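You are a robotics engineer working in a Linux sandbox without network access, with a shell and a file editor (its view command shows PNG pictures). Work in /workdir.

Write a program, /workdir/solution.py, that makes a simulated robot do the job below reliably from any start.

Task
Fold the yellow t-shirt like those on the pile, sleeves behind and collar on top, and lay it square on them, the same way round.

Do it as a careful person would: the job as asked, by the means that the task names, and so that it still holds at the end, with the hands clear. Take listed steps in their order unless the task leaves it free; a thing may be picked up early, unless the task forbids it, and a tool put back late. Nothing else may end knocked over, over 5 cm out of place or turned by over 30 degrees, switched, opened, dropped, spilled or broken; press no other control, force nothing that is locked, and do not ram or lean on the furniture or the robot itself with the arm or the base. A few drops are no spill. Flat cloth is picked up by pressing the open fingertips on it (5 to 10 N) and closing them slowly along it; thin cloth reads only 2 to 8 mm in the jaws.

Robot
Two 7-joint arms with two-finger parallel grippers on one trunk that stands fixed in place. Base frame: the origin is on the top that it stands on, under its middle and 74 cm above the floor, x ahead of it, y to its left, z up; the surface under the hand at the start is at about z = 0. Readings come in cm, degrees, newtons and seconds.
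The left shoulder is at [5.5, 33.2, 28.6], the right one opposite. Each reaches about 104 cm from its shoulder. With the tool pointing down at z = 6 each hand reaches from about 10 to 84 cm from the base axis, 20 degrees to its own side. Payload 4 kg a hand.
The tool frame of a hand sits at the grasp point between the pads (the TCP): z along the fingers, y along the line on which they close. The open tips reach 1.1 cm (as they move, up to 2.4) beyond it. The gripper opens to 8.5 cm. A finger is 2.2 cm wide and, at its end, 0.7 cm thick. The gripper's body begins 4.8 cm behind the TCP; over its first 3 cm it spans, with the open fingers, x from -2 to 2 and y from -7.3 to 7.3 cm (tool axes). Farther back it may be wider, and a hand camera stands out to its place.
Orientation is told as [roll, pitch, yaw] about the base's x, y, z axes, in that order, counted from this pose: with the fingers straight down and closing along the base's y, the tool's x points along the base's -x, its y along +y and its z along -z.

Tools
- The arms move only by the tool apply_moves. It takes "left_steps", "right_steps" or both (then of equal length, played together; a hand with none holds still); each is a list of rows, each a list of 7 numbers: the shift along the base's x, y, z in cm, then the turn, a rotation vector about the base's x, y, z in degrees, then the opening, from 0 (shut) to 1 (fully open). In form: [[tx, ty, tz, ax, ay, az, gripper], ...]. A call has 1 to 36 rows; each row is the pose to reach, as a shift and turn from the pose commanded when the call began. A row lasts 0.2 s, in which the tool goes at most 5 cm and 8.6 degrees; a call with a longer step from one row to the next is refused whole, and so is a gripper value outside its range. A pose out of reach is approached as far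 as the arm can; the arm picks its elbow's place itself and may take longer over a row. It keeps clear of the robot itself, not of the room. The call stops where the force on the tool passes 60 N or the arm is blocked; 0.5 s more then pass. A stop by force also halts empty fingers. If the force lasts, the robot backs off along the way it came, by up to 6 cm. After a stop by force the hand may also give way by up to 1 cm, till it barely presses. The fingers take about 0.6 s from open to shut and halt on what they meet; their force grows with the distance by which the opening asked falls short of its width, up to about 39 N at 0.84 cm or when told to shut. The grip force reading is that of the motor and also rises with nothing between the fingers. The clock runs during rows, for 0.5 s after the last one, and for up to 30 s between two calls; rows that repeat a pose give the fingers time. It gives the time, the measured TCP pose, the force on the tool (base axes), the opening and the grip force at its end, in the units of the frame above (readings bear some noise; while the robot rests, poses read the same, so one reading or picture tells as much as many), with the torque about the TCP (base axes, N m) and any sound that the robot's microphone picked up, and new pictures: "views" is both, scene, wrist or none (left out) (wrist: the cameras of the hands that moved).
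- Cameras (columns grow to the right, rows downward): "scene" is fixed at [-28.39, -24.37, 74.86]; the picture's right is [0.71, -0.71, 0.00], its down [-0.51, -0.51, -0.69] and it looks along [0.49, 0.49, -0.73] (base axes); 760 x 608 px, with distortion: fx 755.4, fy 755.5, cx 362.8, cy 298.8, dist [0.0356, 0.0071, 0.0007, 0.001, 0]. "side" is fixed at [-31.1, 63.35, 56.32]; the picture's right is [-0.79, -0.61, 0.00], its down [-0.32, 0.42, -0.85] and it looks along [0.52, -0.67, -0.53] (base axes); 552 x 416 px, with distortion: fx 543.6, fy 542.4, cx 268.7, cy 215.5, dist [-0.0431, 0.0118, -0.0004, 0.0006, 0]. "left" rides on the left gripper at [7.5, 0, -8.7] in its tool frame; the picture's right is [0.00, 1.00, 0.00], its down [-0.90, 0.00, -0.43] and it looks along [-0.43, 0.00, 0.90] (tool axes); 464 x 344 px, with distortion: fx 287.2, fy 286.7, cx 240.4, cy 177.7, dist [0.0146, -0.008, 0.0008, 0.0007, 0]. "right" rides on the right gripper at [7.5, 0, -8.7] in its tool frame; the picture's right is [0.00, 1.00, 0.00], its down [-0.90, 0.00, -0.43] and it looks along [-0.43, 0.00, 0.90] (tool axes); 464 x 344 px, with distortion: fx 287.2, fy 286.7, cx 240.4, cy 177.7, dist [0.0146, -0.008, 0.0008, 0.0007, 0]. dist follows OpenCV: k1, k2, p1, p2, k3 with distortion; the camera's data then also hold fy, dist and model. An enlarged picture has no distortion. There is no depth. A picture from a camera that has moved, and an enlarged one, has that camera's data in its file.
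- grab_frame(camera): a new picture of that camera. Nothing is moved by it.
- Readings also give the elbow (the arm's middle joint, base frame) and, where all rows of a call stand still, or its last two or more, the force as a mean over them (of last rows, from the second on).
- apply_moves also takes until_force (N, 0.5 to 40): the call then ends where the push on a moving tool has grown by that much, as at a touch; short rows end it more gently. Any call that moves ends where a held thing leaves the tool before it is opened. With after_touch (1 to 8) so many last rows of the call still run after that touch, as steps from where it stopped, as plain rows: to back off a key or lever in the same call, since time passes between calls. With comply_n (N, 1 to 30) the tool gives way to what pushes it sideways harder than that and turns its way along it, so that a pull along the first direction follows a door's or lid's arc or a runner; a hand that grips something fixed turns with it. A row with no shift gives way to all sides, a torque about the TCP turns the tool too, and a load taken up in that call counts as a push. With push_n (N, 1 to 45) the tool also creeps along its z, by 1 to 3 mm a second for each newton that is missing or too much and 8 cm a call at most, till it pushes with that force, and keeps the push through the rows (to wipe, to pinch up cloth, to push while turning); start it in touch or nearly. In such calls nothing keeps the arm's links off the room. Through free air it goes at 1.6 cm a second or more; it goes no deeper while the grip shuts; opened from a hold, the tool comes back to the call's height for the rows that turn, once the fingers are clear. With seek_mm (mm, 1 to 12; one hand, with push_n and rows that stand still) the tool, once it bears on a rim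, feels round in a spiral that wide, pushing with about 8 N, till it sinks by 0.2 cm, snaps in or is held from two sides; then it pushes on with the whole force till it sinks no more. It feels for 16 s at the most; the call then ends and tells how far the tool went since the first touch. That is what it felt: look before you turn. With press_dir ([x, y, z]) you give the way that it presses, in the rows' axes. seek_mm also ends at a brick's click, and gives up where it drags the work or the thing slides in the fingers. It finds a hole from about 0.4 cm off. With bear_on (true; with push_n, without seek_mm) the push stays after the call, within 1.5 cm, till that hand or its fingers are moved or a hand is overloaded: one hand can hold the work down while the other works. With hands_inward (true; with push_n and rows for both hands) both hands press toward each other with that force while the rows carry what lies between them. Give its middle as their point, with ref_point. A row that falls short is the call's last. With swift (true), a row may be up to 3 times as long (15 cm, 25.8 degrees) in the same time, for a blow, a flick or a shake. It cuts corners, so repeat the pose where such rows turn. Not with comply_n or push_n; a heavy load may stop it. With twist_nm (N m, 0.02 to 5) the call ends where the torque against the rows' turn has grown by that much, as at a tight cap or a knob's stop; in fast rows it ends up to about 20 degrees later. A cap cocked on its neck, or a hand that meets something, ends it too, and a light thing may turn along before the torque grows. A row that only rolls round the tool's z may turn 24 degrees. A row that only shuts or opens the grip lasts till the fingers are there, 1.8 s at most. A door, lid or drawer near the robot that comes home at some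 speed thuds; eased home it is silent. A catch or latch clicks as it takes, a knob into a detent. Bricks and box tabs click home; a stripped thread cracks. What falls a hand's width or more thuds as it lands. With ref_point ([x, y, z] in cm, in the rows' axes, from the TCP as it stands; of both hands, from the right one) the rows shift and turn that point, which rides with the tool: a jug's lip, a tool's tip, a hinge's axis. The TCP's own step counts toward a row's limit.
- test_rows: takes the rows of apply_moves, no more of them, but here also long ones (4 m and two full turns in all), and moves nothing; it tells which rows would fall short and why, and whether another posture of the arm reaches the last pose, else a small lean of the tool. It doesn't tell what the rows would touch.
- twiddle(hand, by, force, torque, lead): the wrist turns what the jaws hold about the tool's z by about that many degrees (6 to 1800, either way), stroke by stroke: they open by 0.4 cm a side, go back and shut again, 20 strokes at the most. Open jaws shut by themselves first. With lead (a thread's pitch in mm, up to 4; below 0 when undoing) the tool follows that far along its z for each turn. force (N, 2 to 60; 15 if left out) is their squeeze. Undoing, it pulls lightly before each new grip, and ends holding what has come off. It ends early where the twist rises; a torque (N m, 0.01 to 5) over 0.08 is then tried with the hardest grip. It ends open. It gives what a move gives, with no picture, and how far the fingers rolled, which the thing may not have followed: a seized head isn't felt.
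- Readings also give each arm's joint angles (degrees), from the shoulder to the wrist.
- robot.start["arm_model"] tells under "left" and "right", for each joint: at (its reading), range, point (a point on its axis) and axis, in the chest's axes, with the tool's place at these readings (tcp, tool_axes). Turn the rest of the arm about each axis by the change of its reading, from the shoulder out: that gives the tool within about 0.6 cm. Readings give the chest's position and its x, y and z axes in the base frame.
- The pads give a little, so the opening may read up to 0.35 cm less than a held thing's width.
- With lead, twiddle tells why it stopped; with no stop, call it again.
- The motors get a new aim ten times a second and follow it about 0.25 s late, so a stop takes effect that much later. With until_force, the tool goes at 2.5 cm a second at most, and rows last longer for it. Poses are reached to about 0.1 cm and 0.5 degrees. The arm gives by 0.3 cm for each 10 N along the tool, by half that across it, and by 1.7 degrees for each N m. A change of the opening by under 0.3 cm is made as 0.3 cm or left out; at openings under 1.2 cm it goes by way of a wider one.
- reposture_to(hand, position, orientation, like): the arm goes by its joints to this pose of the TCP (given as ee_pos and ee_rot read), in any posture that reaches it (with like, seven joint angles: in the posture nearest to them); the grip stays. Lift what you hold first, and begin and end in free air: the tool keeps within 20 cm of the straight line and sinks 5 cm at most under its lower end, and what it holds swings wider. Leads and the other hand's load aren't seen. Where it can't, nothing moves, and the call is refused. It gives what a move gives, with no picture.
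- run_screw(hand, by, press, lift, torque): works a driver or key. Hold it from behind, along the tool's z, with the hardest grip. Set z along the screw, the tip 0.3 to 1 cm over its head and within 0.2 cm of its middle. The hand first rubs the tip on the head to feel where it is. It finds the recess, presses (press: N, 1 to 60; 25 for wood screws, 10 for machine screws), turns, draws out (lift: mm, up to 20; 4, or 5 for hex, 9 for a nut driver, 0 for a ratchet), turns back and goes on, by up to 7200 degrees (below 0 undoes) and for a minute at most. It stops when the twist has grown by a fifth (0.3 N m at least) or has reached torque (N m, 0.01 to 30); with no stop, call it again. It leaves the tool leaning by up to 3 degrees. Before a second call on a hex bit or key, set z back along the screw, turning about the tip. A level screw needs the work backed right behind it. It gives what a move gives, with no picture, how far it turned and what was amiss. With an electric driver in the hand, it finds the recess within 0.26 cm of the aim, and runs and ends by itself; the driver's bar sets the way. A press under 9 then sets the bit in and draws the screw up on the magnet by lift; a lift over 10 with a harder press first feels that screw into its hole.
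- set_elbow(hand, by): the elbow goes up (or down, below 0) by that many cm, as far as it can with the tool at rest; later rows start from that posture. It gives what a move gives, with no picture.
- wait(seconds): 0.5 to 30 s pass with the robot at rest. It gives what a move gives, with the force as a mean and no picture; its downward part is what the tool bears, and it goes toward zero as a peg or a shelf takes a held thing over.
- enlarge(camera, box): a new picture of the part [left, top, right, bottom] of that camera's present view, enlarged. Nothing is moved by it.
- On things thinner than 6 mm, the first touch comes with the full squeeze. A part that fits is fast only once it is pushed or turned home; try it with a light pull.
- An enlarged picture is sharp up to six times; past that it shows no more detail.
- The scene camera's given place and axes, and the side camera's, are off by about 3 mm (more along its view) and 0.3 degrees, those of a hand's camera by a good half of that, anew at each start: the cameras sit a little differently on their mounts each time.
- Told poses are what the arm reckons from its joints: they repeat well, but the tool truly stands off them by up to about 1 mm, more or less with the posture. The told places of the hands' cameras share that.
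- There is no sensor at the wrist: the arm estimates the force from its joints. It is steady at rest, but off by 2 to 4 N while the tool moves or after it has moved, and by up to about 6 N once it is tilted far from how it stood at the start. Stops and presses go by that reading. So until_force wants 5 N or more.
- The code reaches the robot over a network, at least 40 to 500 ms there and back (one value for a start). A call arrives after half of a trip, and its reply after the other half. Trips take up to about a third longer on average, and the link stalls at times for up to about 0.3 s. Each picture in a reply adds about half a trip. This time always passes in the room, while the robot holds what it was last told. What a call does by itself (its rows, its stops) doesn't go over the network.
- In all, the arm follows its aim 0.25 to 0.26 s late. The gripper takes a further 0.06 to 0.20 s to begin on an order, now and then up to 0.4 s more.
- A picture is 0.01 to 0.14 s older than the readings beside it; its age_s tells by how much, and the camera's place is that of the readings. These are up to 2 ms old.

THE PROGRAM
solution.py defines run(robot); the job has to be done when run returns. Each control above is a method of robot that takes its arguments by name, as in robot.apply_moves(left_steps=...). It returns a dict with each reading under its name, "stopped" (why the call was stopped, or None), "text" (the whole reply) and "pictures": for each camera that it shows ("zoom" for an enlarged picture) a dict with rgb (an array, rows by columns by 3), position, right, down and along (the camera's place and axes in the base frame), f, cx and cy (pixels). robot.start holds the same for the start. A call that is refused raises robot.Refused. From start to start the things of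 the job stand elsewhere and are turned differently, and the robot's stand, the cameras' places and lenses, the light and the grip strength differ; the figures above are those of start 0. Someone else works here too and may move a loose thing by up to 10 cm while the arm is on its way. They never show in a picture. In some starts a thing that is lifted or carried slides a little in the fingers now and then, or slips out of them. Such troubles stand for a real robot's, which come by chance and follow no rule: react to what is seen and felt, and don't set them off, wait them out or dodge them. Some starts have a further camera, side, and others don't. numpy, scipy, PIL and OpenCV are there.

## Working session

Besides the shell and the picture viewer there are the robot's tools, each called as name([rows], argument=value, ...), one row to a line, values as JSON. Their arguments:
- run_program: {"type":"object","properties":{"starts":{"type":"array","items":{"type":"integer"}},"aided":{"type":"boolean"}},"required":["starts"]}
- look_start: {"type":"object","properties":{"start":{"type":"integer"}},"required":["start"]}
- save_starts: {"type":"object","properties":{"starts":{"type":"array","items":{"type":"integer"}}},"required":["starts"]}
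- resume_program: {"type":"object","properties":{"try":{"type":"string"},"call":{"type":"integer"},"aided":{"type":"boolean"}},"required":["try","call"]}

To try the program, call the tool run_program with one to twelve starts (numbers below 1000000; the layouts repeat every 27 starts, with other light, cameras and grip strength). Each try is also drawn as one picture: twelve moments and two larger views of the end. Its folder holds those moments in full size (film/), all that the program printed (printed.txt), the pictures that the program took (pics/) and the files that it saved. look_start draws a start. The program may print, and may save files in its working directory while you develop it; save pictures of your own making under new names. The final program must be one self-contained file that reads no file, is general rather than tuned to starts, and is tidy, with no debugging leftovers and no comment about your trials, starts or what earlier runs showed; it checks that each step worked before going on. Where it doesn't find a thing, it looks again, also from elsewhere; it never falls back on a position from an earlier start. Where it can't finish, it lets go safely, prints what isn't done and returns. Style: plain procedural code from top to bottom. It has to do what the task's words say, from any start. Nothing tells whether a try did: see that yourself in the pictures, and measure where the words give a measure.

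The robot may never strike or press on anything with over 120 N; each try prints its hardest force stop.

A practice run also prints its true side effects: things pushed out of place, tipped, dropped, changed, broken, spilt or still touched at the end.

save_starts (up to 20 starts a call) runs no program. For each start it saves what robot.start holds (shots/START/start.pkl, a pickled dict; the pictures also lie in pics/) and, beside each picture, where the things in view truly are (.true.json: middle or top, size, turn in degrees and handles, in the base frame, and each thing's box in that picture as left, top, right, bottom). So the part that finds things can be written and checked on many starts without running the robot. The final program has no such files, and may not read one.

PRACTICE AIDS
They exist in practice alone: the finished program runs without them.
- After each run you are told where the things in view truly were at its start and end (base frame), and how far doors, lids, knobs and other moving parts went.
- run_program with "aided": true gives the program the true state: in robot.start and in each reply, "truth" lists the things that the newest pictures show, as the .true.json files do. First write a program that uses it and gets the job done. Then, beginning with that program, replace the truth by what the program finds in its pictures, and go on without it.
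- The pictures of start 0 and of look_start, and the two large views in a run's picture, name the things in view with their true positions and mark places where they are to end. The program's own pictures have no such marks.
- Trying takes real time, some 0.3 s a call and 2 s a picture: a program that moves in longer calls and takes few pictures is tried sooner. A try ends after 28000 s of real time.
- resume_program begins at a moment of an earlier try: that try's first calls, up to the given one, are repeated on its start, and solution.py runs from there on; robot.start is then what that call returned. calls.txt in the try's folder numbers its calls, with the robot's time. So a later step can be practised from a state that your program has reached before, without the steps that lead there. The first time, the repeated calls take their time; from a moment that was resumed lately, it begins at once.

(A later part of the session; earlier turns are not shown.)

View /workdir/dev/v.png

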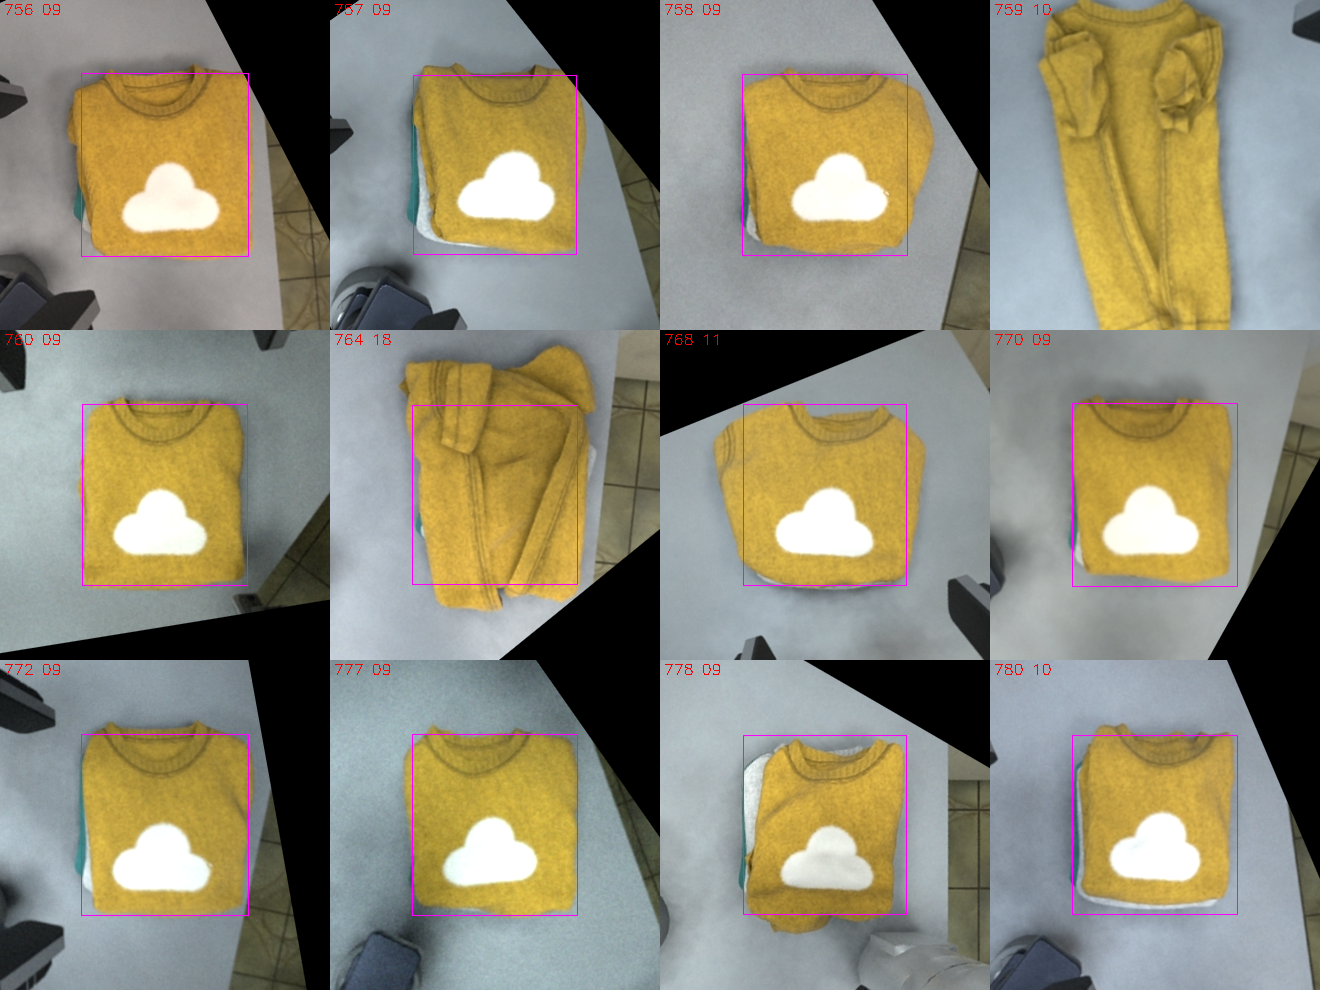

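```bash
cd /workdir; export OMP_NUM_THREADS=1 OPENBLAS_NUM_THREADS=1; python dev/states.py 033 '2:8' 52 260 6 759 764 780; cat dev/states.py; grep -E "===|reached|spread size|flat size|neck" runs/033_start759/log.txt | cut -c1-220
```

```text
import sys,glob,re,pickle; sys.path.insert(0,'/workdir/dev')
from see import *
# each kept look of a run as a top view, collar way up:  run slice size px per_row [starts]
sel=eval('np.s_['+sys.argv[2]+']'); S=float(sys.argv[3]); px=int(sys.argv[4]); per=int(sys.argv[5]); rows=[]
ds=sorted(glob.glob('/workdir/runs/'+sys.argv[1]+'_start*'),key=lambda d:int(d.split('start')[-1])%27)
if sys.argv[6:]: ds=[d for d in ds if d.split('start')[-1] in sys.argv[6:]]
for d in ds:
    fs=sorted(glob.glob(d+'/state*.pkl')); o=[]
    for f in (fs[sel] if isinstance(sel,slice) else [fs[i] for i in np.atleast_1d(sel) if -len(fs)<=i<len(fs)]):
        tag,sh,rm,Y,more=pickle.load(open(f,'rb')); room.update(rm); a=sh['way']; b=across(a); c=(sh['area'].min(0)+sh['area'].max(0))/2; p=rm['pile']
        if off_pile(c)<0: c=p['middle']
        g=np.linspace(S/2,-S/2,px); pl=c+g[:,None,None]*a+g[None,:,None]*b
        uv=project(sh['pictures'][0],at_height(pl,(off_pile(c)<0)*p['top']+sh['height']))[0].astype(np.float32); v=cv2.remap(sh['pictures'][0]['rgb'],uv,None,cv2.INTER_LINEAR).astype(float)
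        v=np.clip(v*(215/max(1,np.percentile(v.max(2),95))),0,255).astype(np.uint8)
        to=lambda q:(np.stack([(q-c)@b,(q-c)@a],-1)*-px/S+px/2).astype(np.int32)
        cv2.polylines(v,[to(spot((p['middle'],p['way']),np.array([1,1,-1,-1])*p['size'][0]/2,np.array([1,-1,-1,1])*p['size'][1]/2))],True,(255,0,255),1)
        cv2.putText(v,d.split('start')[-1]+' '+f[-6:-4],(3,14),0,0.5,(255,0,0),1); o.append(v)
    if o: rows.append(o)
n=max(map(len,rows)); z=np.zeros((px,px,3),np.uint8); rows=[np.hstack(r+[z]*(n-len(r))) for r in rows]
while len(rows)%per: rows.append(0*rows[0])
cv2.imwrite('/workdir/dev/v.png',np.vstack([np.hstack(rows[k:k+per]) for k in range(0,len(rows),per)])[...,::-1])
     own [[-20.4, 6.7, 0.2], [-11.2, 6.5, 1.5], [-4.8, 10.4, 1.1], [-23.7, 19.6, 0.1]] neck [-4.2, 17.9, 1.4] open 0.24 top 6.0
     own [[-20.4, 6.7, 0.2], [-11.2, 6.5, 1.5], [-4.8, 10.4, 1.1], [-23.7, 19.6, 0.1]] neck [-4.2, 17.9, 1.4] open 0.24 top 6.0
     own [[-20.4, 6.7, 0.2], [-11.2, 6.4, 2.1], [-4.8, 10.3, 1.5], [-23.7, 19.6, 0.1]] neck [-4.2, 17.5, 1.8] open 0.24 top 5.2
     own [[-16.3, 26.0, 0.2], [-23.0, 32.5, 1.6], [-28.9, 35.1, 3.5], [-24.1, 14.3, 0.1]] neck [-36.0, 30.3, 2.5] open 0.24 top 5.4
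     own [[-16.3, 26.0, 0.2], [-22.8, 32.5, 1.3], [-28.9, 35.3, 3.4], [-24.1, 14.3, 0.1]] neck [-36.2, 30.4, 2.3] open 0.24 top 5.4
[882s t=258.5] === lay 0.71 
     own [[-16.3, 26.0, 0.2], [-22.9, 32.3, 1.4], [-29.5, 35.8, 0.0], [-24.4, 14.3, 0.1]] neck [-36.0, 30.5, 2.4] open 0.25 top 4.9
     own [[-16.2, 26.0, 0.2], [-22.9, 32.2, 1.3], [-30.8, 35.3, 0.1], [-24.0, 13.9, 0.0]] neck [-35.9, 30.5, 2.5] open 0.24 top 5.0
     own [[-23.3, 6.1, 0.2], [-47.6, 21.3, 0.2], [-39.6, 45.4, 1.5], [-5.3, 18.6, 1.2]] neck [-27.7, 28.5, 0.7] open 0.68 top 3.2
     own [[-23.3, 5.7, 0.2], [-47.1, 21.6, 0.2], [-38.1, 43.8, 1.0], [-5.2, 18.5, 0.4]] neck [-26.5, 27.5, 0.6] open 0.69 top 3.3
[1146s t=354.0] === spread [ 5.5 -0.3] 0 
     own [[-23.2, 5.8, 0.1], [-47.3, 21.6, 0.2], [-38.1, 43.8, 1.0], [-5.2, 18.5, 0.4]] neck [-26.5, 27.5, 0.6] open 0.69 top 3.3
     own [[-23.8, 5.1, 0.1], [-47.2, 21.0, 0.8], [-38.5, 44.4, 1.0], [-6.0, 18.0, 0.3]] neck [-27.3, 27.0, 0.6] open 0.69 top 3.3
     own [[-27.0, 0.9, 0.3], [-49.8, 17.3, 1.8], [-38.9, 43.4, 0.8], [-11.9, 17.9, 0.1]] neck [-18.2, 35.2, 0.2] open 0.87 top 3.6
     own [[-27.7, 0.1, 0.2], [-50.5, 16.7, 1.4], [-38.9, 43.4, 0.8], [-11.9, 17.9, 0.1]] neck [-18.2, 35.2, 0.2] open 0.88 top 3.6
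[1306s t=418.3] spread size [35.6 39.6] [1.3 2.2] True ahead 0.6 
[1307s t=418.3] === pull 3.0 
     own [[-27.7, 0.1, 0.2], [-50.5, 16.7, 1.4], [-38.9, 43.4, 0.8], [-11.9, 17.9, 0.1]] neck [-18.2, 35.4, 0.2] open 0.88 top 3.6
     own [[-27.6, 0.3, 0.2], [-50.5, 16.7, 1.4], [-38.7, 43.5, 0.9], [-11.9, 18.0, 0.1]] neck [-18.1, 35.1, 0.7] open 0.86 top 3.2
     own [[-26.7, 1.8, 0.6], [-48.8, 19.7, 1.3], [-26.9, 41.1, 0.1], [-11.3, 22.7, 0.1]] neck [-15.7, 38.2, 1.0] open 0.84 top 3.3
     own [[-26.7, 1.8, 0.6], [-48.8, 19.7, 1.3], [-26.9, 41.2, 0.1], [-11.2, 22.5, 0.1]] neck [-15.4, 38.7, 0.2] open 0.85 top 3.3
[1530s t=488.8] spread size [37.3 31.6] [-0.5  0.5] True ahead 4.4 
[1530s t=488.8] flat size [37.3 31.6] [-0.5  0.5] 
[1530s t=488.8] neck [37.5 -0.7] 
[1530s t=488.8] === side -1 [8.9 6.6] 2 
     own [[-26.7, 1.9, 0.9], [-48.8, 19.7, 1.3], [-26.9, 41.2, 0.1], [-11.2, 22.6, 0.0]] neck [-15.4, 38.7, 0.2] open 0.85 top 2.6
     own [[-27.9, 2.4, 1.0], [-48.3, 18.5, 1.2], [-27.1, 40.9, 0.1], [-10.3, 21.7, 0.0]] neck [-15.5, 38.5, 0.2] open 0.85 top 2.6
     own [[-36.8, 9.7, 1.6], [-48.6, 18.7, 1.1], [-27.1, 40.9, 0.1], [-17.5, 27.4, 2.4]] neck [-15.5, 38.6, 0.2] open 0.68 top 3.6
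     own [[-38.2, 11.4, 1.9], [-48.6, 18.7, 1.1], [-27.1, 40.9, 0.1], [-17.7, 27.5, 2.9]] neck [-15.5, 38.6, 0.2] open 0.69 top 3.7
[1628s t=530.8] neck [37.7  1.2] 
[1628s t=530.8] reached [6.5 6.7 6.9 7.2 7.4 7.6 7.8 7.9 8.  8.2 8.4 8.4 8.5 8.8 9.3 9.5] 
[1628s t=530.8] neck [37.7  1. ] 
[1628s t=530.8] === side 1 [9.1 6.5] 2 
     own [[-38.2, 11.4, 1.9], [-48.6, 18.7, 0.9], [-27.1, 40.9, 0.1], [-17.7, 27.5, 2.9]] neck [-15.5, 38.6, 0.2] open 0.69 top 3.7
     own [[-39.4, 11.9, 1.9], [-48.7, 19.1, 1.1], [-27.8, 41.4, 0.1], [-18.5, 27.7, 2.9]] neck [-16.1, 38.7, 0.2] open 0.69 top 3.7
     own [[-38.4, 11.0, 0.7], [-39.5, 11.9, 1.6], [-27.0, 41.0, 1.7], [-18.6, 27.6, 2.9]] neck [-16.5, 38.7, 0.2] open 0.52 top 3.7
     own [[-36.3, 9.0, 1.7], [-38.3, 11.0, 1.7], [-26.5, 40.4, 1.8], [-18.5, 27.5, 2.9]] neck [-16.5, 38.7, 0.2] open 0.52 top 3.7
[1735s t=583.2] neck [37.7  0.6] 
[1735s t=583.2] reached [ 8.4  8.6  8.8  9.   9.2  9.3  9.4  9.5  9.5  9.5  9.6  9.6  9.6  9.7
[1735s t=583.2] === side 1 [9.1 6.5] 1 
     own [[-36.3, 9.0, 1.7], [-38.4, 11.0, 1.7], [-26.5, 40.4, 1.8], [-18.5, 27.5, 2.9]] neck [-16.5, 38.7, 0.2] open 0.52 top 3.7
     own [[-37.7, 9.3, 1.7], [-39.6, 11.5, 1.6], [-26.5, 40.4, 1.7], [-18.7, 27.4, 2.9]] neck [-16.5, 38.6, 0.2] open 0.51 top 3.7
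     own [[-37.2, 9.3, 2.0], [-38.5, 11.0, 1.9], [-26.7, 40.3, 1.8], [-18.7, 27.4, 2.9]] neck [-16.7, 38.6, 0.2] open 0.49 top 3.7
     own [[-34.1, 7.6, 2.0], [-36.0, 9.3, 1.9], [-27.7, 39.6, 1.7], [-18.5, 27.5, 2.9]] neck [-17.5, 38.7, 0.2] open 0.52 top 3.7
[1815s t=612.2] neck [37.7  0.7] 
[1815s t=612.2] reached [ 7.6  7.9  8.3  8.7  9.   9.2  9.4  9.5  9.5  9.5  9.6  9.6  9.7  9.9
[1815s t=612.2] === side 1 [9.1 6.5] 1 
     own [[-34.1, 7.6, 2.0], [-35.9, 9.3, 2.0], [-27.7, 39.6, 1.7], [-18.5, 27.5, 2.9]] neck [-17.5, 38.7, 0.2] open 0.51 top 3.7
     own [[-35.5, 7.6, 2.0], [-37.2, 9.5, 1.9], [-27.7, 39.5, 1.7], [-18.5, 27.4, 2.9]] neck [-17.5, 38.7, 0.2] open 0.51 top 3.7
     own [[-34.6, 7.2, 1.9], [-36.2, 9.0, 2.1], [-28.1, 39.2, 1.8], [-18.5, 27.4, 2.9]] neck [-17.9, 38.7, 0.2] open 0.49 top 3.7
     own [[-31.0, 5.8, 1.6], [-33.2, 7.4, 2.1], [-28.9, 38.4, 1.7], [-18.2, 27.5, 2.9]] neck [-18.6, 38.9, 0.2] open 0.51 top 3.7
[1891s t=640.2] neck [37.4  1.2] 
[1891s t=640.2] reached [ 6.7  7.4  8.   8.6  8.8  9.1  9.3  9.4  9.5  9.6  9.6  9.7  9.7 10.
[1891s t=640.2] === side 1 [9.1 6.5] 1 
     own [[-31.0, 5.8, 1.6], [-33.2, 7.3, 2.2], [-28.9, 38.4, 1.8], [-18.2, 27.5, 2.9]] neck [-18.6, 38.9, 0.2] open 0.51 top 3.7
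     own [[-32.3, 5.8, 1.6], [-34.4, 7.6, 2.1], [-28.9, 38.4, 1.7], [-18.2, 27.5, 2.9]] neck [-18.6, 38.9, 0.2] open 0.51 top 3.7
     own [[-31.7, 5.7, 1.8], [-32.8, 7.8, 2.7], [-29.1, 38.1, 1.8], [-18.2, 27.5, 2.9]] neck [-18.8, 38.8, 0.2] open 0.48 top 3.7
     own [[-27.9, 4.7, 1.7], [-29.3, 6.2, 2.7], [-29.8, 37.2, 1.8], [-17.9, 27.7, 2.9]] neck [-19.7, 38.9, 0.2] open 0.51 top 3.7
[1960s t=670.5] neck [37.3  1. ] 
[1960s t=670.5] reached [ 7.7  8.   8.3  8.5  8.8  9.   9.3  9.5  9.5  9.6  9.6  9.7  9.7  9.9
```

View /workdir/dev/v.png

```text
read_image /workdir/dev/v.png failed: ret.returncode=1, ret.stderr=b'convert: the picture is 9360x260 pixels; each side may be at most 4096\n'
```

```bash
cd /workdir; export OMP_NUM_THREADS=1 OPENBLAS_NUM_THREADS=1; python dev/states.py 033 '2:8' 52 300 1 759 764 780; grep -E "===|reached|spread size|flat size|stack|RESULT" runs/033_start764/log.txt | cut -c1-220
```

```text
[992s t=267.6] === lay 0.74 
[1236s t=321.8] === spread [ 6.2 -1.8] 2 
[1390s t=369.2] spread size [36.6 41.5] [0.4 2.5] True ahead -0.3 
[1391s t=369.2] === pull 2.7 
[1584s t=430.6] spread size [37.8 33.2] [-0.4  1.1] True ahead 3.0 
[1584s t=430.6] flat size [37.8 33.2] [-0.4  1.1] 
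[1584s t=430.6] === side -1 [8.9 6.6] 2 
[1683s t=473.3] reached [5.8 5.9 6.1 6.5 6.8 7.  7.2 7.5 7.7 7.7 7.7 7.7 7.8 8.  8.2 8.1] 
[1683s t=473.3] === side 1 [9.4 6.6] 2 
[1797s t=512.4] reached [8.1 8.3 8.4 8.5 8.5 8.6 8.6 8.7 8.8 8.9 8.9 8.8 8.8 8.9 8.8 8.9] 
[1797s t=512.4] === half [38.1 16.7] [14.  14.5 15.  15.4 15.8 16.  16.1 16.1 16.3 16.7 16.9] 
[1931s t=558.3] stack [18.7 16.6] 
[2246s t=712.1] === transfer [18.7 16.8] 
[2374s t=780.5] === transfer [18.8 16.7] 
[2469s t=824.4] === transfer [18.8 17. ] 
[2602s t=864.8] RESULT [ 7.1 -0.4 -0.1 -0.5] 2 [26.9 18. ] out 2.0 
[2602s t=864.8] === transfer [26.9 18. ] 
[2758s t=901.8] === transfer [26.2 17.9] 
[2904s t=939.6] === transfer [26.5 17.6] 
[3028s t=976.1] RESULT [6.  1.  4.  0.7] -1 [26.8 23.8] out 3.2 
[3028s t=976.1] === transfer [26.8 23.8] 
[3080s t=1005.1] === transfer [26.1 23. ] 
[3226s t=1044.6] RESULT [5.6 2.1 0.4 1.1] 1 [28.  20.3] out 0.9 
```

View /workdir/dev/v.png

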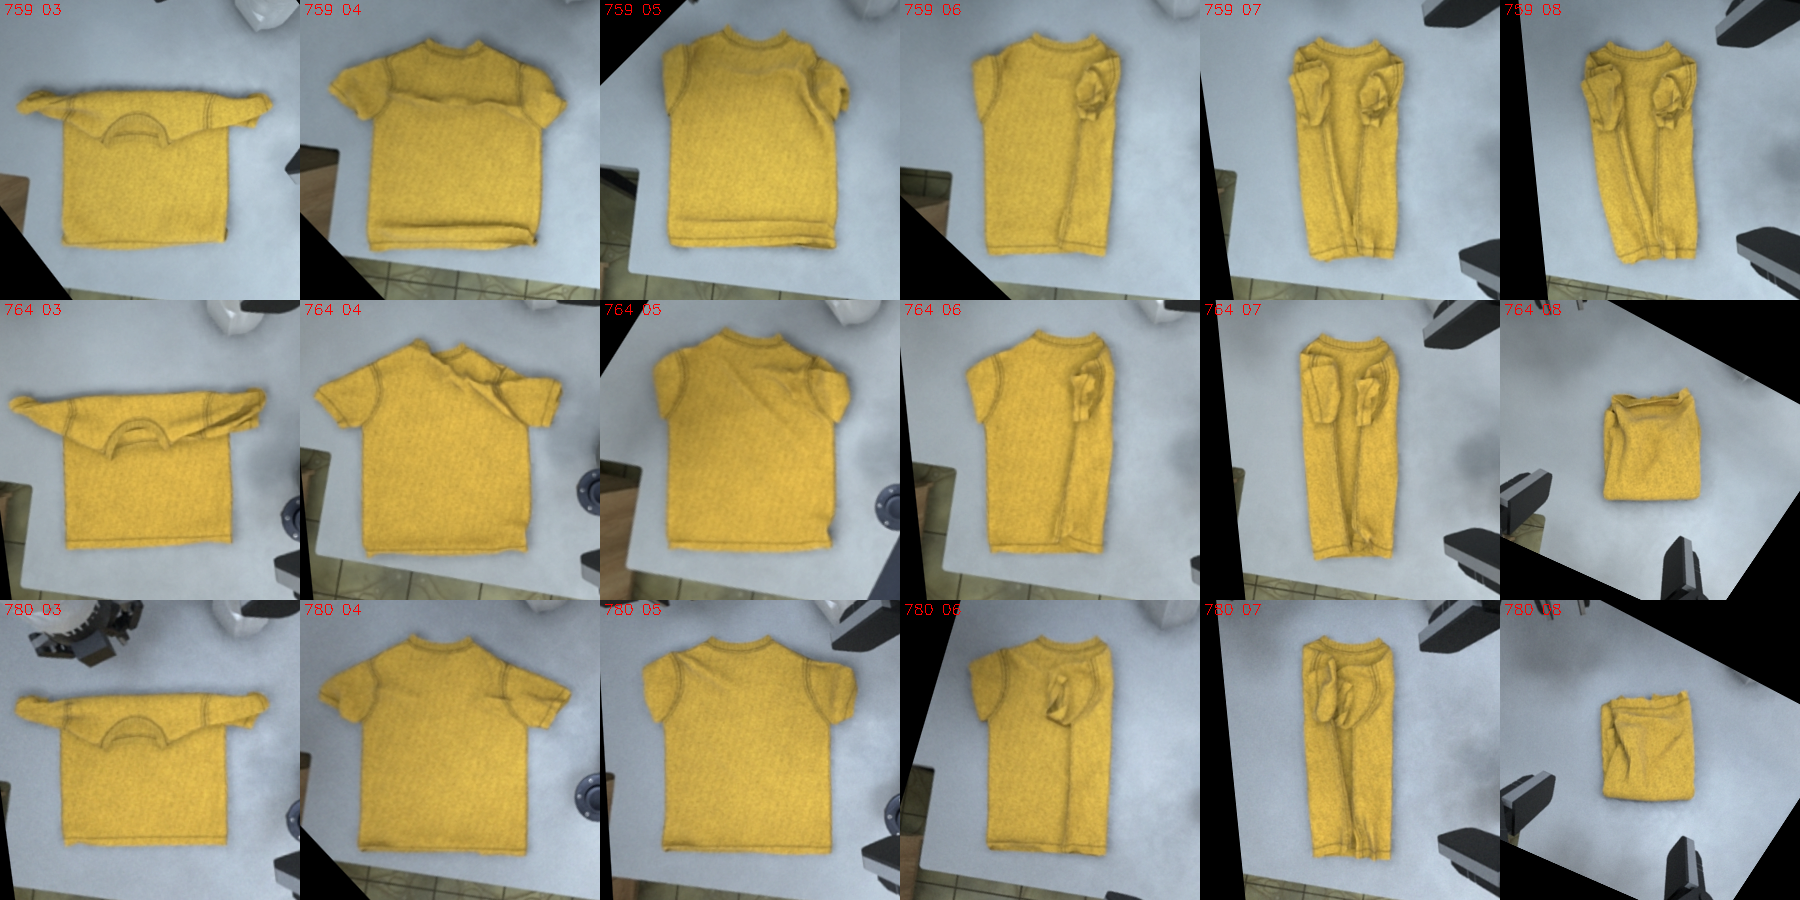

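```bash
cd /workdir; awk '/=== half/{p=1} p' runs/033_start764/log.txt | grep -v "hop\|own\|test" | awk '/RESULT/{exit} {print}' | cut -c1-200 | grep -A4 -E "===|carried" | head -120; export OMP_NUM_THREADS=1 OPENBLAS_NUM_THREADS=1; python dev/states.py 033 '6:12' 34 300 1 764
```

```text
[1797s t=512.4] === half [38.1 16.7] [14.  14.5 15.  15.4 15.8 16.  16.1 16.1 16.3 16.7 16.9] 
[1797s t=512.4] plan 9.5 {'left': ([-38.2, 10.4, 0.1], [0.14, -0.1, -0.98], 0), 'right': ([-30.6, 5.2, 0.1], [-0.14, 0.1, -0.98], 0)} 
[1825s t=538.3] moved? 0.0 0.0 262.72 
[1832s t=540.2] move True 
     left [-38.62, 10.52, 2.8] [0.2, -9.9, -34.4] F [0.8, 1.5, 7.5] open 3.12 [146, 51, -20, 88, 30, 53, 34]
--
[1918s t=547.4] carried True 6 6 
[1928s t=555.3] look right 1.1 
[1929s t=556.7] move True 
     right [-31.59, 21.88, 24.02] [-4.0, 37.3, -152.4] F [0.1, 0.3, -0.9] open 8.52 [143, 64, 17, 24, 22, 100, -103]
[1931s t=558.3] move True 
--
[2246s t=712.1] === transfer [18.7 16.8] 
[2247s t=712.1] plan 11.4 {'right': ([-3.3, 18.1, 0.3], [-0.15, 0.09, -0.98], 0), 'left': ([-13.5, 23.2, 0.3], [0.29, -0.17, -0.94], 0)} 
[2277s t=738.5] moved? 0.0 0.04000000000000001 257.08000000000004 
[2283s t=740.7] move True 
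     right [-2.91, 17.81, 2.79] [0.4, -10.3, 148.9] F [-0.8, 0.2, 4.9] open 4.28 [92, 45, -5, 99, -10, 31, -118]
--
[2333s t=745.8] carried False 0 21 
[2354s t=763.0] look right 0.8 
[2355s t=764.2] move True 
     right [-25.88, 9.88, 21.26] [-10.3, 33.5, 174.6] F [-1.4, 0.2, 0.3] open 8.52 [147, 51, 13, 56, 18, 94, -141]
[2358s t=765.8] move True 
--
[2374s t=780.5] === transfer [18.8 16.7] 
[2375s t=780.5] plan 11.0 {'right': ([-3.7, 18.4, 0.3], [-0.15, 0.08, -0.98], 0), 'left': ([-13.8, 23.2, 0.3], [0.15, -0.08, -0.98], 0)} 
[2383s t=786.7] moved? 0.0 0.0 259.80000000000007 
[2391s t=788.6] move True 
     right [-3.3, 18.17, 2.79] [0.0, -10.2, 151.3] F [1.0, -0.6, 7.2] open 4.28 [92, 45, -6, 98, -9, 32, -117]
--
[2437s t=793.7] carried False 0 21 
[2452s t=808.5] look right 0.8 
[2453s t=810.0] move True 
     right [-25.64, 8.78, 20.86] [7.5, 35.8, -146.4] F [0.1, -0.9, 0.0] open 8.52 [149, 47, 11, 64, 23, 88, -114]
[2456s t=811.4] move True 
--
[2469s t=824.4] === transfer [18.8 17. ] 
[2470s t=824.4] plan 11.6 {'right': ([-3.5, 18.9, 0.3], [-0.15, 0.08, -0.98], 0), 'left': ([-13.4, 24.0, 0.3], [0.3, -0.17, -0.94], 0)} 
[2481s t=832.5] moved? 0.0 0.04000000000000001 258.80000000000007 
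[2486s t=834.6] move True 
     right [-3.1, 18.71, 2.84] [0.1, -10.0, 150.9] F [0.1, -0.1, 4.5] open 4.24 [91, 46, -6, 96, -8, 33, -118]
--
[2581s t=847.4] carried True 21 21 
[2597s t=861.9] look right 0.9 
[2599s t=863.2] move True 
     right [19.53, 1.9, 22.97] [12.3, 31.0, 155.5] F [-1.8, -0.7, 1.5] open 8.52 [94, 29, 10, 92, 19, 82, -119]
[2602s t=864.8] move True 
```

View /workdir/dev/v.png

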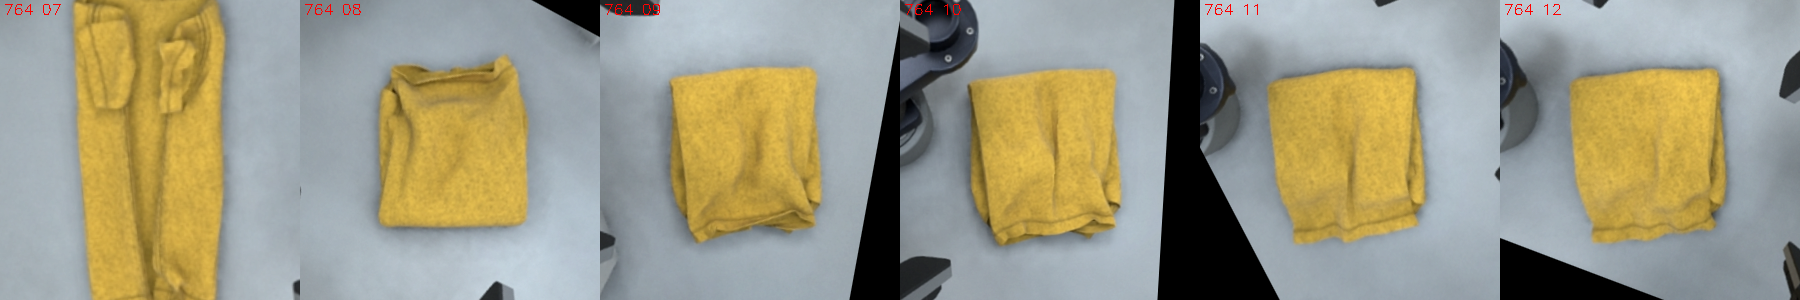

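```bash
cd /workdir; awk '/stack/{p=1} p' runs/033_start764/log.txt | grep -v "hop\|test" | awk '/=== transfer/{exit} {print}' | cut -c1-230 | grep -v "^     right.*open 8\|^     left.*open 8" | head -70
```

```text
[1931s t=558.3] stack [18.7 16.6] 
[1931s t=558.3] reach 1000.0 
[1942s t=558.3] slide plan 18.2 8.8 [-19.  29.   0.] [-13.  13. 195.] 3.7 
[1942s t=558.3] plan 2.5 {'right': ([-19.2, 29.1, 1.0], [-0.15, 0.09, -0.98], 60)} 
[1984s t=598.2] plan 17.6 {'right': ([-19.2, 29.1, 1.0], [-0.17, 0.0, -0.98], 90)} 
[1988s t=601.0] plan 35.4 {'right': ([-19.2, 29.1, 1.0], [-0.43, 0.25, -0.87], 60)} 
[1997s t=607.4] move True 
     right [-18.45, 28.66, 8.32] [-0.2, -30.0, 149.9] F [-0.4, 1.1, 0.3] open 6.88 [92, 50, -18, 83, -18, 29, -116]
[2022s t=610.8] move False STOP stopped in row 7 (right hand): the force on the tool changed by as much as was asked; the commanded pose now lies on the
     right [-18.52, 28.75, 2.78] [-0.1, -30.1, 149.9] F [0.0, 0.4, 3.4] open 6.88 [91, 56, -19, 84, -19, 23, -113]
     own [[-13.1, 36.2, 0.3], [-15.7, 37.4, 0.5], [-22.5, 35.8, 1.3], [-15.0, 28.0, 2.1]] neck [-14.3, 36.0, 0.2] open 0.26 top 3.6
[2041s t=612.1] move False 
     right [-15.94, 28.93, 2.75] [-0.7, -23.5, 169.7] F [-0.3, 0.3, 3.6] open 6.88 [91, 60, -18, 70, -10, 43, -102]
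     SHORT ['right hand out of reach, approached as far as the arm can: row 3 (row 3: the arm would meet the other arm; short by 0.4 cm and 3.0 degrees)']
     own [[-13.2, 37.6, 0.3], [-16.0, 38.0, 0.5], [-21.9, 34.3, 1.3], [-12.2, 29.3, 2.1]] neck [-14.2, 37.0, 0.2] open 0.26 top 3.6
[2052s t=612.9] move False 
     right [-15.94, 28.93, 2.76] [-0.7, -23.5, 169.7] F [-0.4, 0.2, 3.4] open 6.88 [91, 60, -18, 70, -10, 43, -102]
     SHORT ['right hand out of reach, approached as far as the arm can: row 1 (row 1: the arm would meet the other arm; short by 0.6 cm and 7.0 degrees)']
     own [[-13.2, 37.6, 0.3], [-16.0, 38.0, 0.5], [-21.9, 34.3, 1.3], [-12.2, 29.3, 2.1]] neck [-14.2, 37.0, 0.2] open 0.27 top 3.6
[2071s t=614.9] move True 
     right [-15.85, 28.87, 12.34] [-0.7, -23.4, 169.9] F [0.5, 0.1, -1.1] open 3.17 [91, 52, -17, 67, -10, 54, -106]
     own [[-13.2, 37.7, 0.3], [-16.0, 38.0, 0.5], [-22.0, 34.3, 1.3], [-12.0, 29.3, 2.0]] neck [-14.2, 37.0, 0.1] open 0.27 top 3.8
[2083s t=625.5] look right 0.8 
[2085s t=626.7] move True 
[2087s t=628.3] move True 
     right [-26.2, 7.96, 20.82] [7.4, 35.8, -146.3] F [0.4, -0.6, 0.4] open 3.19 [150, 47, 11, 64, 23, 89, -115]
[2087s t=628.3] shirt 1 [-17.   28.6] 285 hidden 56 slant 0.66 
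[2117s t=654.4] look right 1.2 
[2119s t=655.8] move True 
[2121s t=657.2] move True 
     right [-7.87, 23.17, 25.74] [0.3, 25.7, -29.8] F [-0.2, 0.1, 0.7] open 3.12 [86, 30, -11, 83, -19, 54, 65]
[2121s t=657.2] shirt 1 [-16.7  29.1] 294 hidden 0 slant 0.21 
[2121s t=657.2] reach 1000.0 
[2136s t=657.2] slide plan 18.2 7.6 [-17.  29.   0.] [-13.  13. -15.] 4.2 
[2136s t=657.2] plan 2.4 {'right': ([-16.7, 29.1, 1.0], [-0.15, -0.09, -0.98], 120)} 
[2159s t=681.0] move True 
     right [-16.46, 29.23, 8.33] [0.0, 10.1, 30.0] F [-0.3, 0.1, 1.1] open 6.79 [96, 65, -29, 44, 16, 76, 96]
[2178s t=684.4] move False STOP stopped in row 7 (right hand): the force on the tool changed by as much as was asked; the commanded pose now lies on the
     right [-16.44, 29.28, 2.97] [-0.1, 10.1, 30.0] F [0.4, -0.9, 4.0] open 6.84 [96, 69, -28, 46, 17, 71, 96]
     own [[-13.1, 37.6, 0.2], [-16.0, 38.0, 0.5], [-21.9, 34.3, 1.3], [-12.0, 29.1, 1.7]] neck [-14.2, 37.0, 0.2] open 0.26 top 3.4
[2205s t=686.8] move True 
     right [-12.29, 13.08, 2.84] [0.2, 9.7, 14.8] F [0.0, 1.9, 4.7] open 6.88 [89, 49, -26, 96, 16, 38, 75]
     own [[-7.3, 20.9, 0.2], [-9.9, 22.0, 0.5], [-16.3, 19.6, 1.3], [-8.2, 12.3, 1.8]] neck [-8.4, 20.7, 0.2] open 0.26 top 3.4
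[2220s t=688.8] move True 
     right [-12.42, 13.06, 12.38] [0.5, 9.8, 15.0] F [0.6, -0.1, 1.6] open 3.12 [87, 40, -30, 92, 12, 51, 77]
     own [[-7.2, 20.7, 0.2], [-9.8, 21.8, 0.5], [-16.4, 19.6, 1.3], [-8.1, 12.3, 1.9]] neck [-8.4, 20.5, 0.2] open 0.26 top 3.5
[2227s t=695.5] look right 0.7 
[2228s t=696.9] move True 
[2230s t=698.2] move True 
     right [-0.77, 11.15, 22.18] [-13.0, 28.0, -36.1] F [1.0, -0.8, 0.5] open 3.17 [66, 25, -17, 102, -28, 57, 82]
[2230s t=698.2] shirt 1 [-12.7  13.3] 297 hidden 0 slant 0.33 
[2231s t=698.2] reach 11.4 
[2242s t=709.1] look left 0.7 
[2243s t=710.4] move True 
[2246s t=712.1] move True 
     left [18.88, -13.73, 32.63] [0.1, 25.4, -149.8] F [-0.8, 1.8, 1.8] open 3.19 [92, 32, 7, 65, 19, 94, -116]
[2246s t=712.1] pile [28.6 -8.3] 50.0 [19.8 17.7] 4.02 ([28.2, -8.2, 3.0], 49.0) 
```

```bash
cd /workdir; export OMP_NUM_THREADS=1 OPENBLAS_NUM_THREADS=1; python dev/states.py 033 '2:9' 56 270 1 768 778 758 756; for s in 768 778; do grep -E "===|reached|spread size|flat size|stack|RESULT|\] plan|carried|place" runs/033_start$s/log.txt | cut -c1-200; done
```

```text
[160s t=148.1] plan 0.2 {'left': ([36.8, -18.4, 6.0], [0.0, 0.0, -1.0], 0)} 
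[766s t=158.1] place [-17.  33.] 38 6.0 [52, 13, 26, 27, 33] 
[815s t=194.9] plan 6.2 {'right': ([12.6, -13.9, 1.0], [-0.0, -0.34, -0.94], 0)} 
[1162s t=259.2] === lay 0.77 
[1162s t=259.2] plan 11.4 {'left': ([-21.0, 33.6, 0.1], [0.01, 0.17, -0.98], 150), 'right': ([-13.6, 12.2, 0.1], [0.33, 0.08, -0.94], 150)} 
[1301s t=296.9] carried True 11 11 
[1377s t=364.7] === spread [ 4.5 -0.7] 0 
[1378s t=364.7] plan 58.6 {'left': ([-35.2, 33.3, 0.1], [0.0, 0.0, -1.0], 0), 'right': ([-23.2, 18.1, 0.1], [-0.06, 0.5, -0.87], 150)} 
[1405s t=387.1] plan 62.8 {'left': ([-33.1, 31.1, 0.1], [0.0, 0.0, -1.0], 0), 'right': ([-22.5, 17.4, 0.1], [-0.06, 0.5, -0.87], 150)} 
[1553s t=421.7] carried True 10 10 
[1594s t=458.2] spread size [34.4 38.8] [1.9 5.8] False ahead 2.5 
[1595s t=458.2] flat size [34.4 38.8] [1.9 5.8] 
[1595s t=458.2] === side -1 [8.9 6.6] 2 
[1595s t=458.2] plan 20.6 {'left': ([-1.9, 22.0, 0.1], [0.4, 0.29, -0.87], 0), 'right': ([-21.9, 14.0, 0.1], [0.28, 0.2, -0.94], 0)} 
[1721s t=496.3] carried True 6 6 
[1743s t=517.8] reached [4.7 6.3 6.4 6.7 7.1 7.  7.5 8.  8.3 8.5 8.5 8.5 8.7 8.3 8.2 4.6] 
[1743s t=517.8] === side 1 [9.1 6.6] 2 
[1743s t=517.8] plan 36.5 {'left': ([-19.1, 55.2, 0.1], [0.41, 0.29, -0.87], 0), 'right': ([-33.5, 36.0, 0.1], [0.21, 0.45, -0.87], 30)} 
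[1831s t=545.4] carried True 6 6 
[1859s t=568.5] reached [ 5.   5.2  5.1  5.1  5.4  6.1  6.7  7.1  7.9  8.3  8.8  9.3  9.7  9.6
[1860s t=568.5] === half [35.3 18.7] [ 9.9 11.6 11.7 13.1 14.1 15.5 16.7 17.5 18.4 18.4 16.1] 
[1860s t=568.5] plan 41.5 {'left': ([-31.9, 24.9, 0.1], [0.03, -0.17, -0.98], 150), 'right': ([-25.5, 18.3, 0.1], [-0.09, 0.49, -0.87], 150)} 
[2021s t=603.3] carried True 6 6 
[2037s t=614.8] stack [18.2 18.4] 
[2044s t=614.8] plan 2.5 {'right': ([-10.9, 38.0, 1.0], [-0.0, 0.17, -0.98], 0)} 
[2276s t=681.4] === transfer [18.4 18.5] 
[2276s t=681.4] plan 4.8 {'right': ([37.0, -1.4, 0.3], [-0.07, 0.16, -0.98], 0), 'left': ([32.4, 11.3, 0.3], [0.0, 0.0, -1.0], 0)} 
[2444s t=727.1] carried True 18 18 
[2457s t=738.1] RESULT [-1.6  0.8 -0.6  2.2] 3 [19.1 20.2] out 1.5 
[2457s t=738.1] === transfer [19.1 20.2] 
[2457s t=738.1] plan 5.1 {'left': ([26.1, -15.0, 4.2], [0.05, -0.17, -0.98], 0), 'right': ([30.0, -28.1, 4.2], [-0.05, 0.17, -0.98], 0)} 
[2572s t=760.4] carried True 16 16 
[2587s t=772.5] RESULT [-0.2 -2.6  3.2  0.3] 1 [17.7 22.1] out 1.1 
[2587s t=772.5] === transfer [17.7 22.1] 
[2587s t=772.5] plan 3.5 {'left': ([29.0, -10.3, 4.2], [0.04, -0.17, -0.98], 0), 'right': ([31.7, -24.2, 4.2], [-0.04, 0.17, -0.98], 0)} 
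[2821s t=793.4] carried True 15 15 
[2845s t=805.4] RESULT [-0.5 -0.3  2.3  1.4] 0 [19.6 22.3] out 0.8 
[109s t=96.4] plan 0.9 {'right': ([-11.4, 23.5, 6.0], [0.0, 0.0, -1.0], 0)} 
[593s t=123.9] place [-13. -27.] -22 6.0 [61, 30, 46, 13, 62] 
[734s t=183.1] plan 1.8 {'left': ([13.8, -12.4, 1.0], [0.0, 0.0, -1.0], 90)} 
[951s t=233.2] === lay 0.65 
[951s t=233.2] plan 20.3 {'left': ([-21.8, -3.7, 0.1], [0.0, 0.0, -1.0], 0), 'right': ([-25.2, -24.4, 0.1], [0.0, 0.0, -1.0], 30)} 
[1174s t=272.0] carried True 11 11 
[1199s t=293.0] === spread [5.1 0.6] 0 
[1200s t=293.0] plan 67.5 {'left': ([-21.8, -14.4, 0.1], [0.05, -0.34, -0.94], 30), 'right': ([-28.3, -28.8, 0.1], [0.0, 0.0, -1.0], 0)} 
[1343s t=325.4] carried True 10 10 
[1557s t=354.1] spread size [31.5 41.6] [4.2 5.3] True ahead 3.5 
[1557s t=354.1] flat size [31.5 41.6] [4.2 5.3] 
[1557s t=354.1] === side 1 [8.9 6.6] 2 
[1558s t=354.1] plan 30.5 {'left': ([1.0, -12.3, 0.1], [-0.16, 0.07, -0.98], 0), 'right': ([-22.0, -11.3, 0.1], [0.0, 0.0, -1.0], 0)} 
[1812s t=387.3] carried True 6 6 
[2119s t=431.1] reached [6.7 7.1 7.2 7.2 7.4 7.3 7.3 7.4 7.3 7.3 7.1 7.  7.1 7.2 7.3 7.3] 
[2119s t=431.1] === side -1 [9.7 6.3] 2 
[2120s t=431.1] plan 49.4 {'right': ([-12.2, -45.4, 0.1], [0.32, -0.13, -0.94], 0), 'left': ([-31.6, -31.6, 0.1], [-0.49, -0.07, -0.87], 30)} 
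[2443s t=477.5] carried True 6 6 
[2493s t=487.6] reached [5.6 5.6 4.9 6.  6.8 7.3 7.8 8.2 8.5 8.5 8.6 9.  9.2 9.4 9.4 9.5] 
[2493s t=487.6] === half [33.7 16. ] [12.2 12.1 13.  14.  14.5 15.  15.  15.  15.6 16.1 16.2] 
[2493s t=487.6] plan 22.0 {'left': ([-24.8, -15.1, 0.1], [-0.08, -0.49, -0.87], 15), 'right': ([-28.1, -23.7, 0.1], [0.0, 0.0, -1.0], 0)} 
[2725s t=519.1] carried True 6 6 
[2863s t=529.3] stack [18.2 15.8] 
[2868s t=529.3] plan 8.5 {'right': ([-6.6, -28.9, 1.0], [0.25, -0.43, -0.87], 30)} 
[3092s t=598.2] === transfer [18.4 16. ] 
[3093s t=598.2] plan 21.5 {'left': ([-25.1, 5.7, 0.3], [0.01, -0.17, -0.98], 0), 'right': ([-25.5, -5.6, 0.3], [-0.01, 0.17, -0.98], 0)} 
[3259s t=630.9] carried True 17 17 
[3288s t=659.1] RESULT [-1.2  1.5 -0.7 -0.6] -6 [21.  15.9] out 0.8 
```

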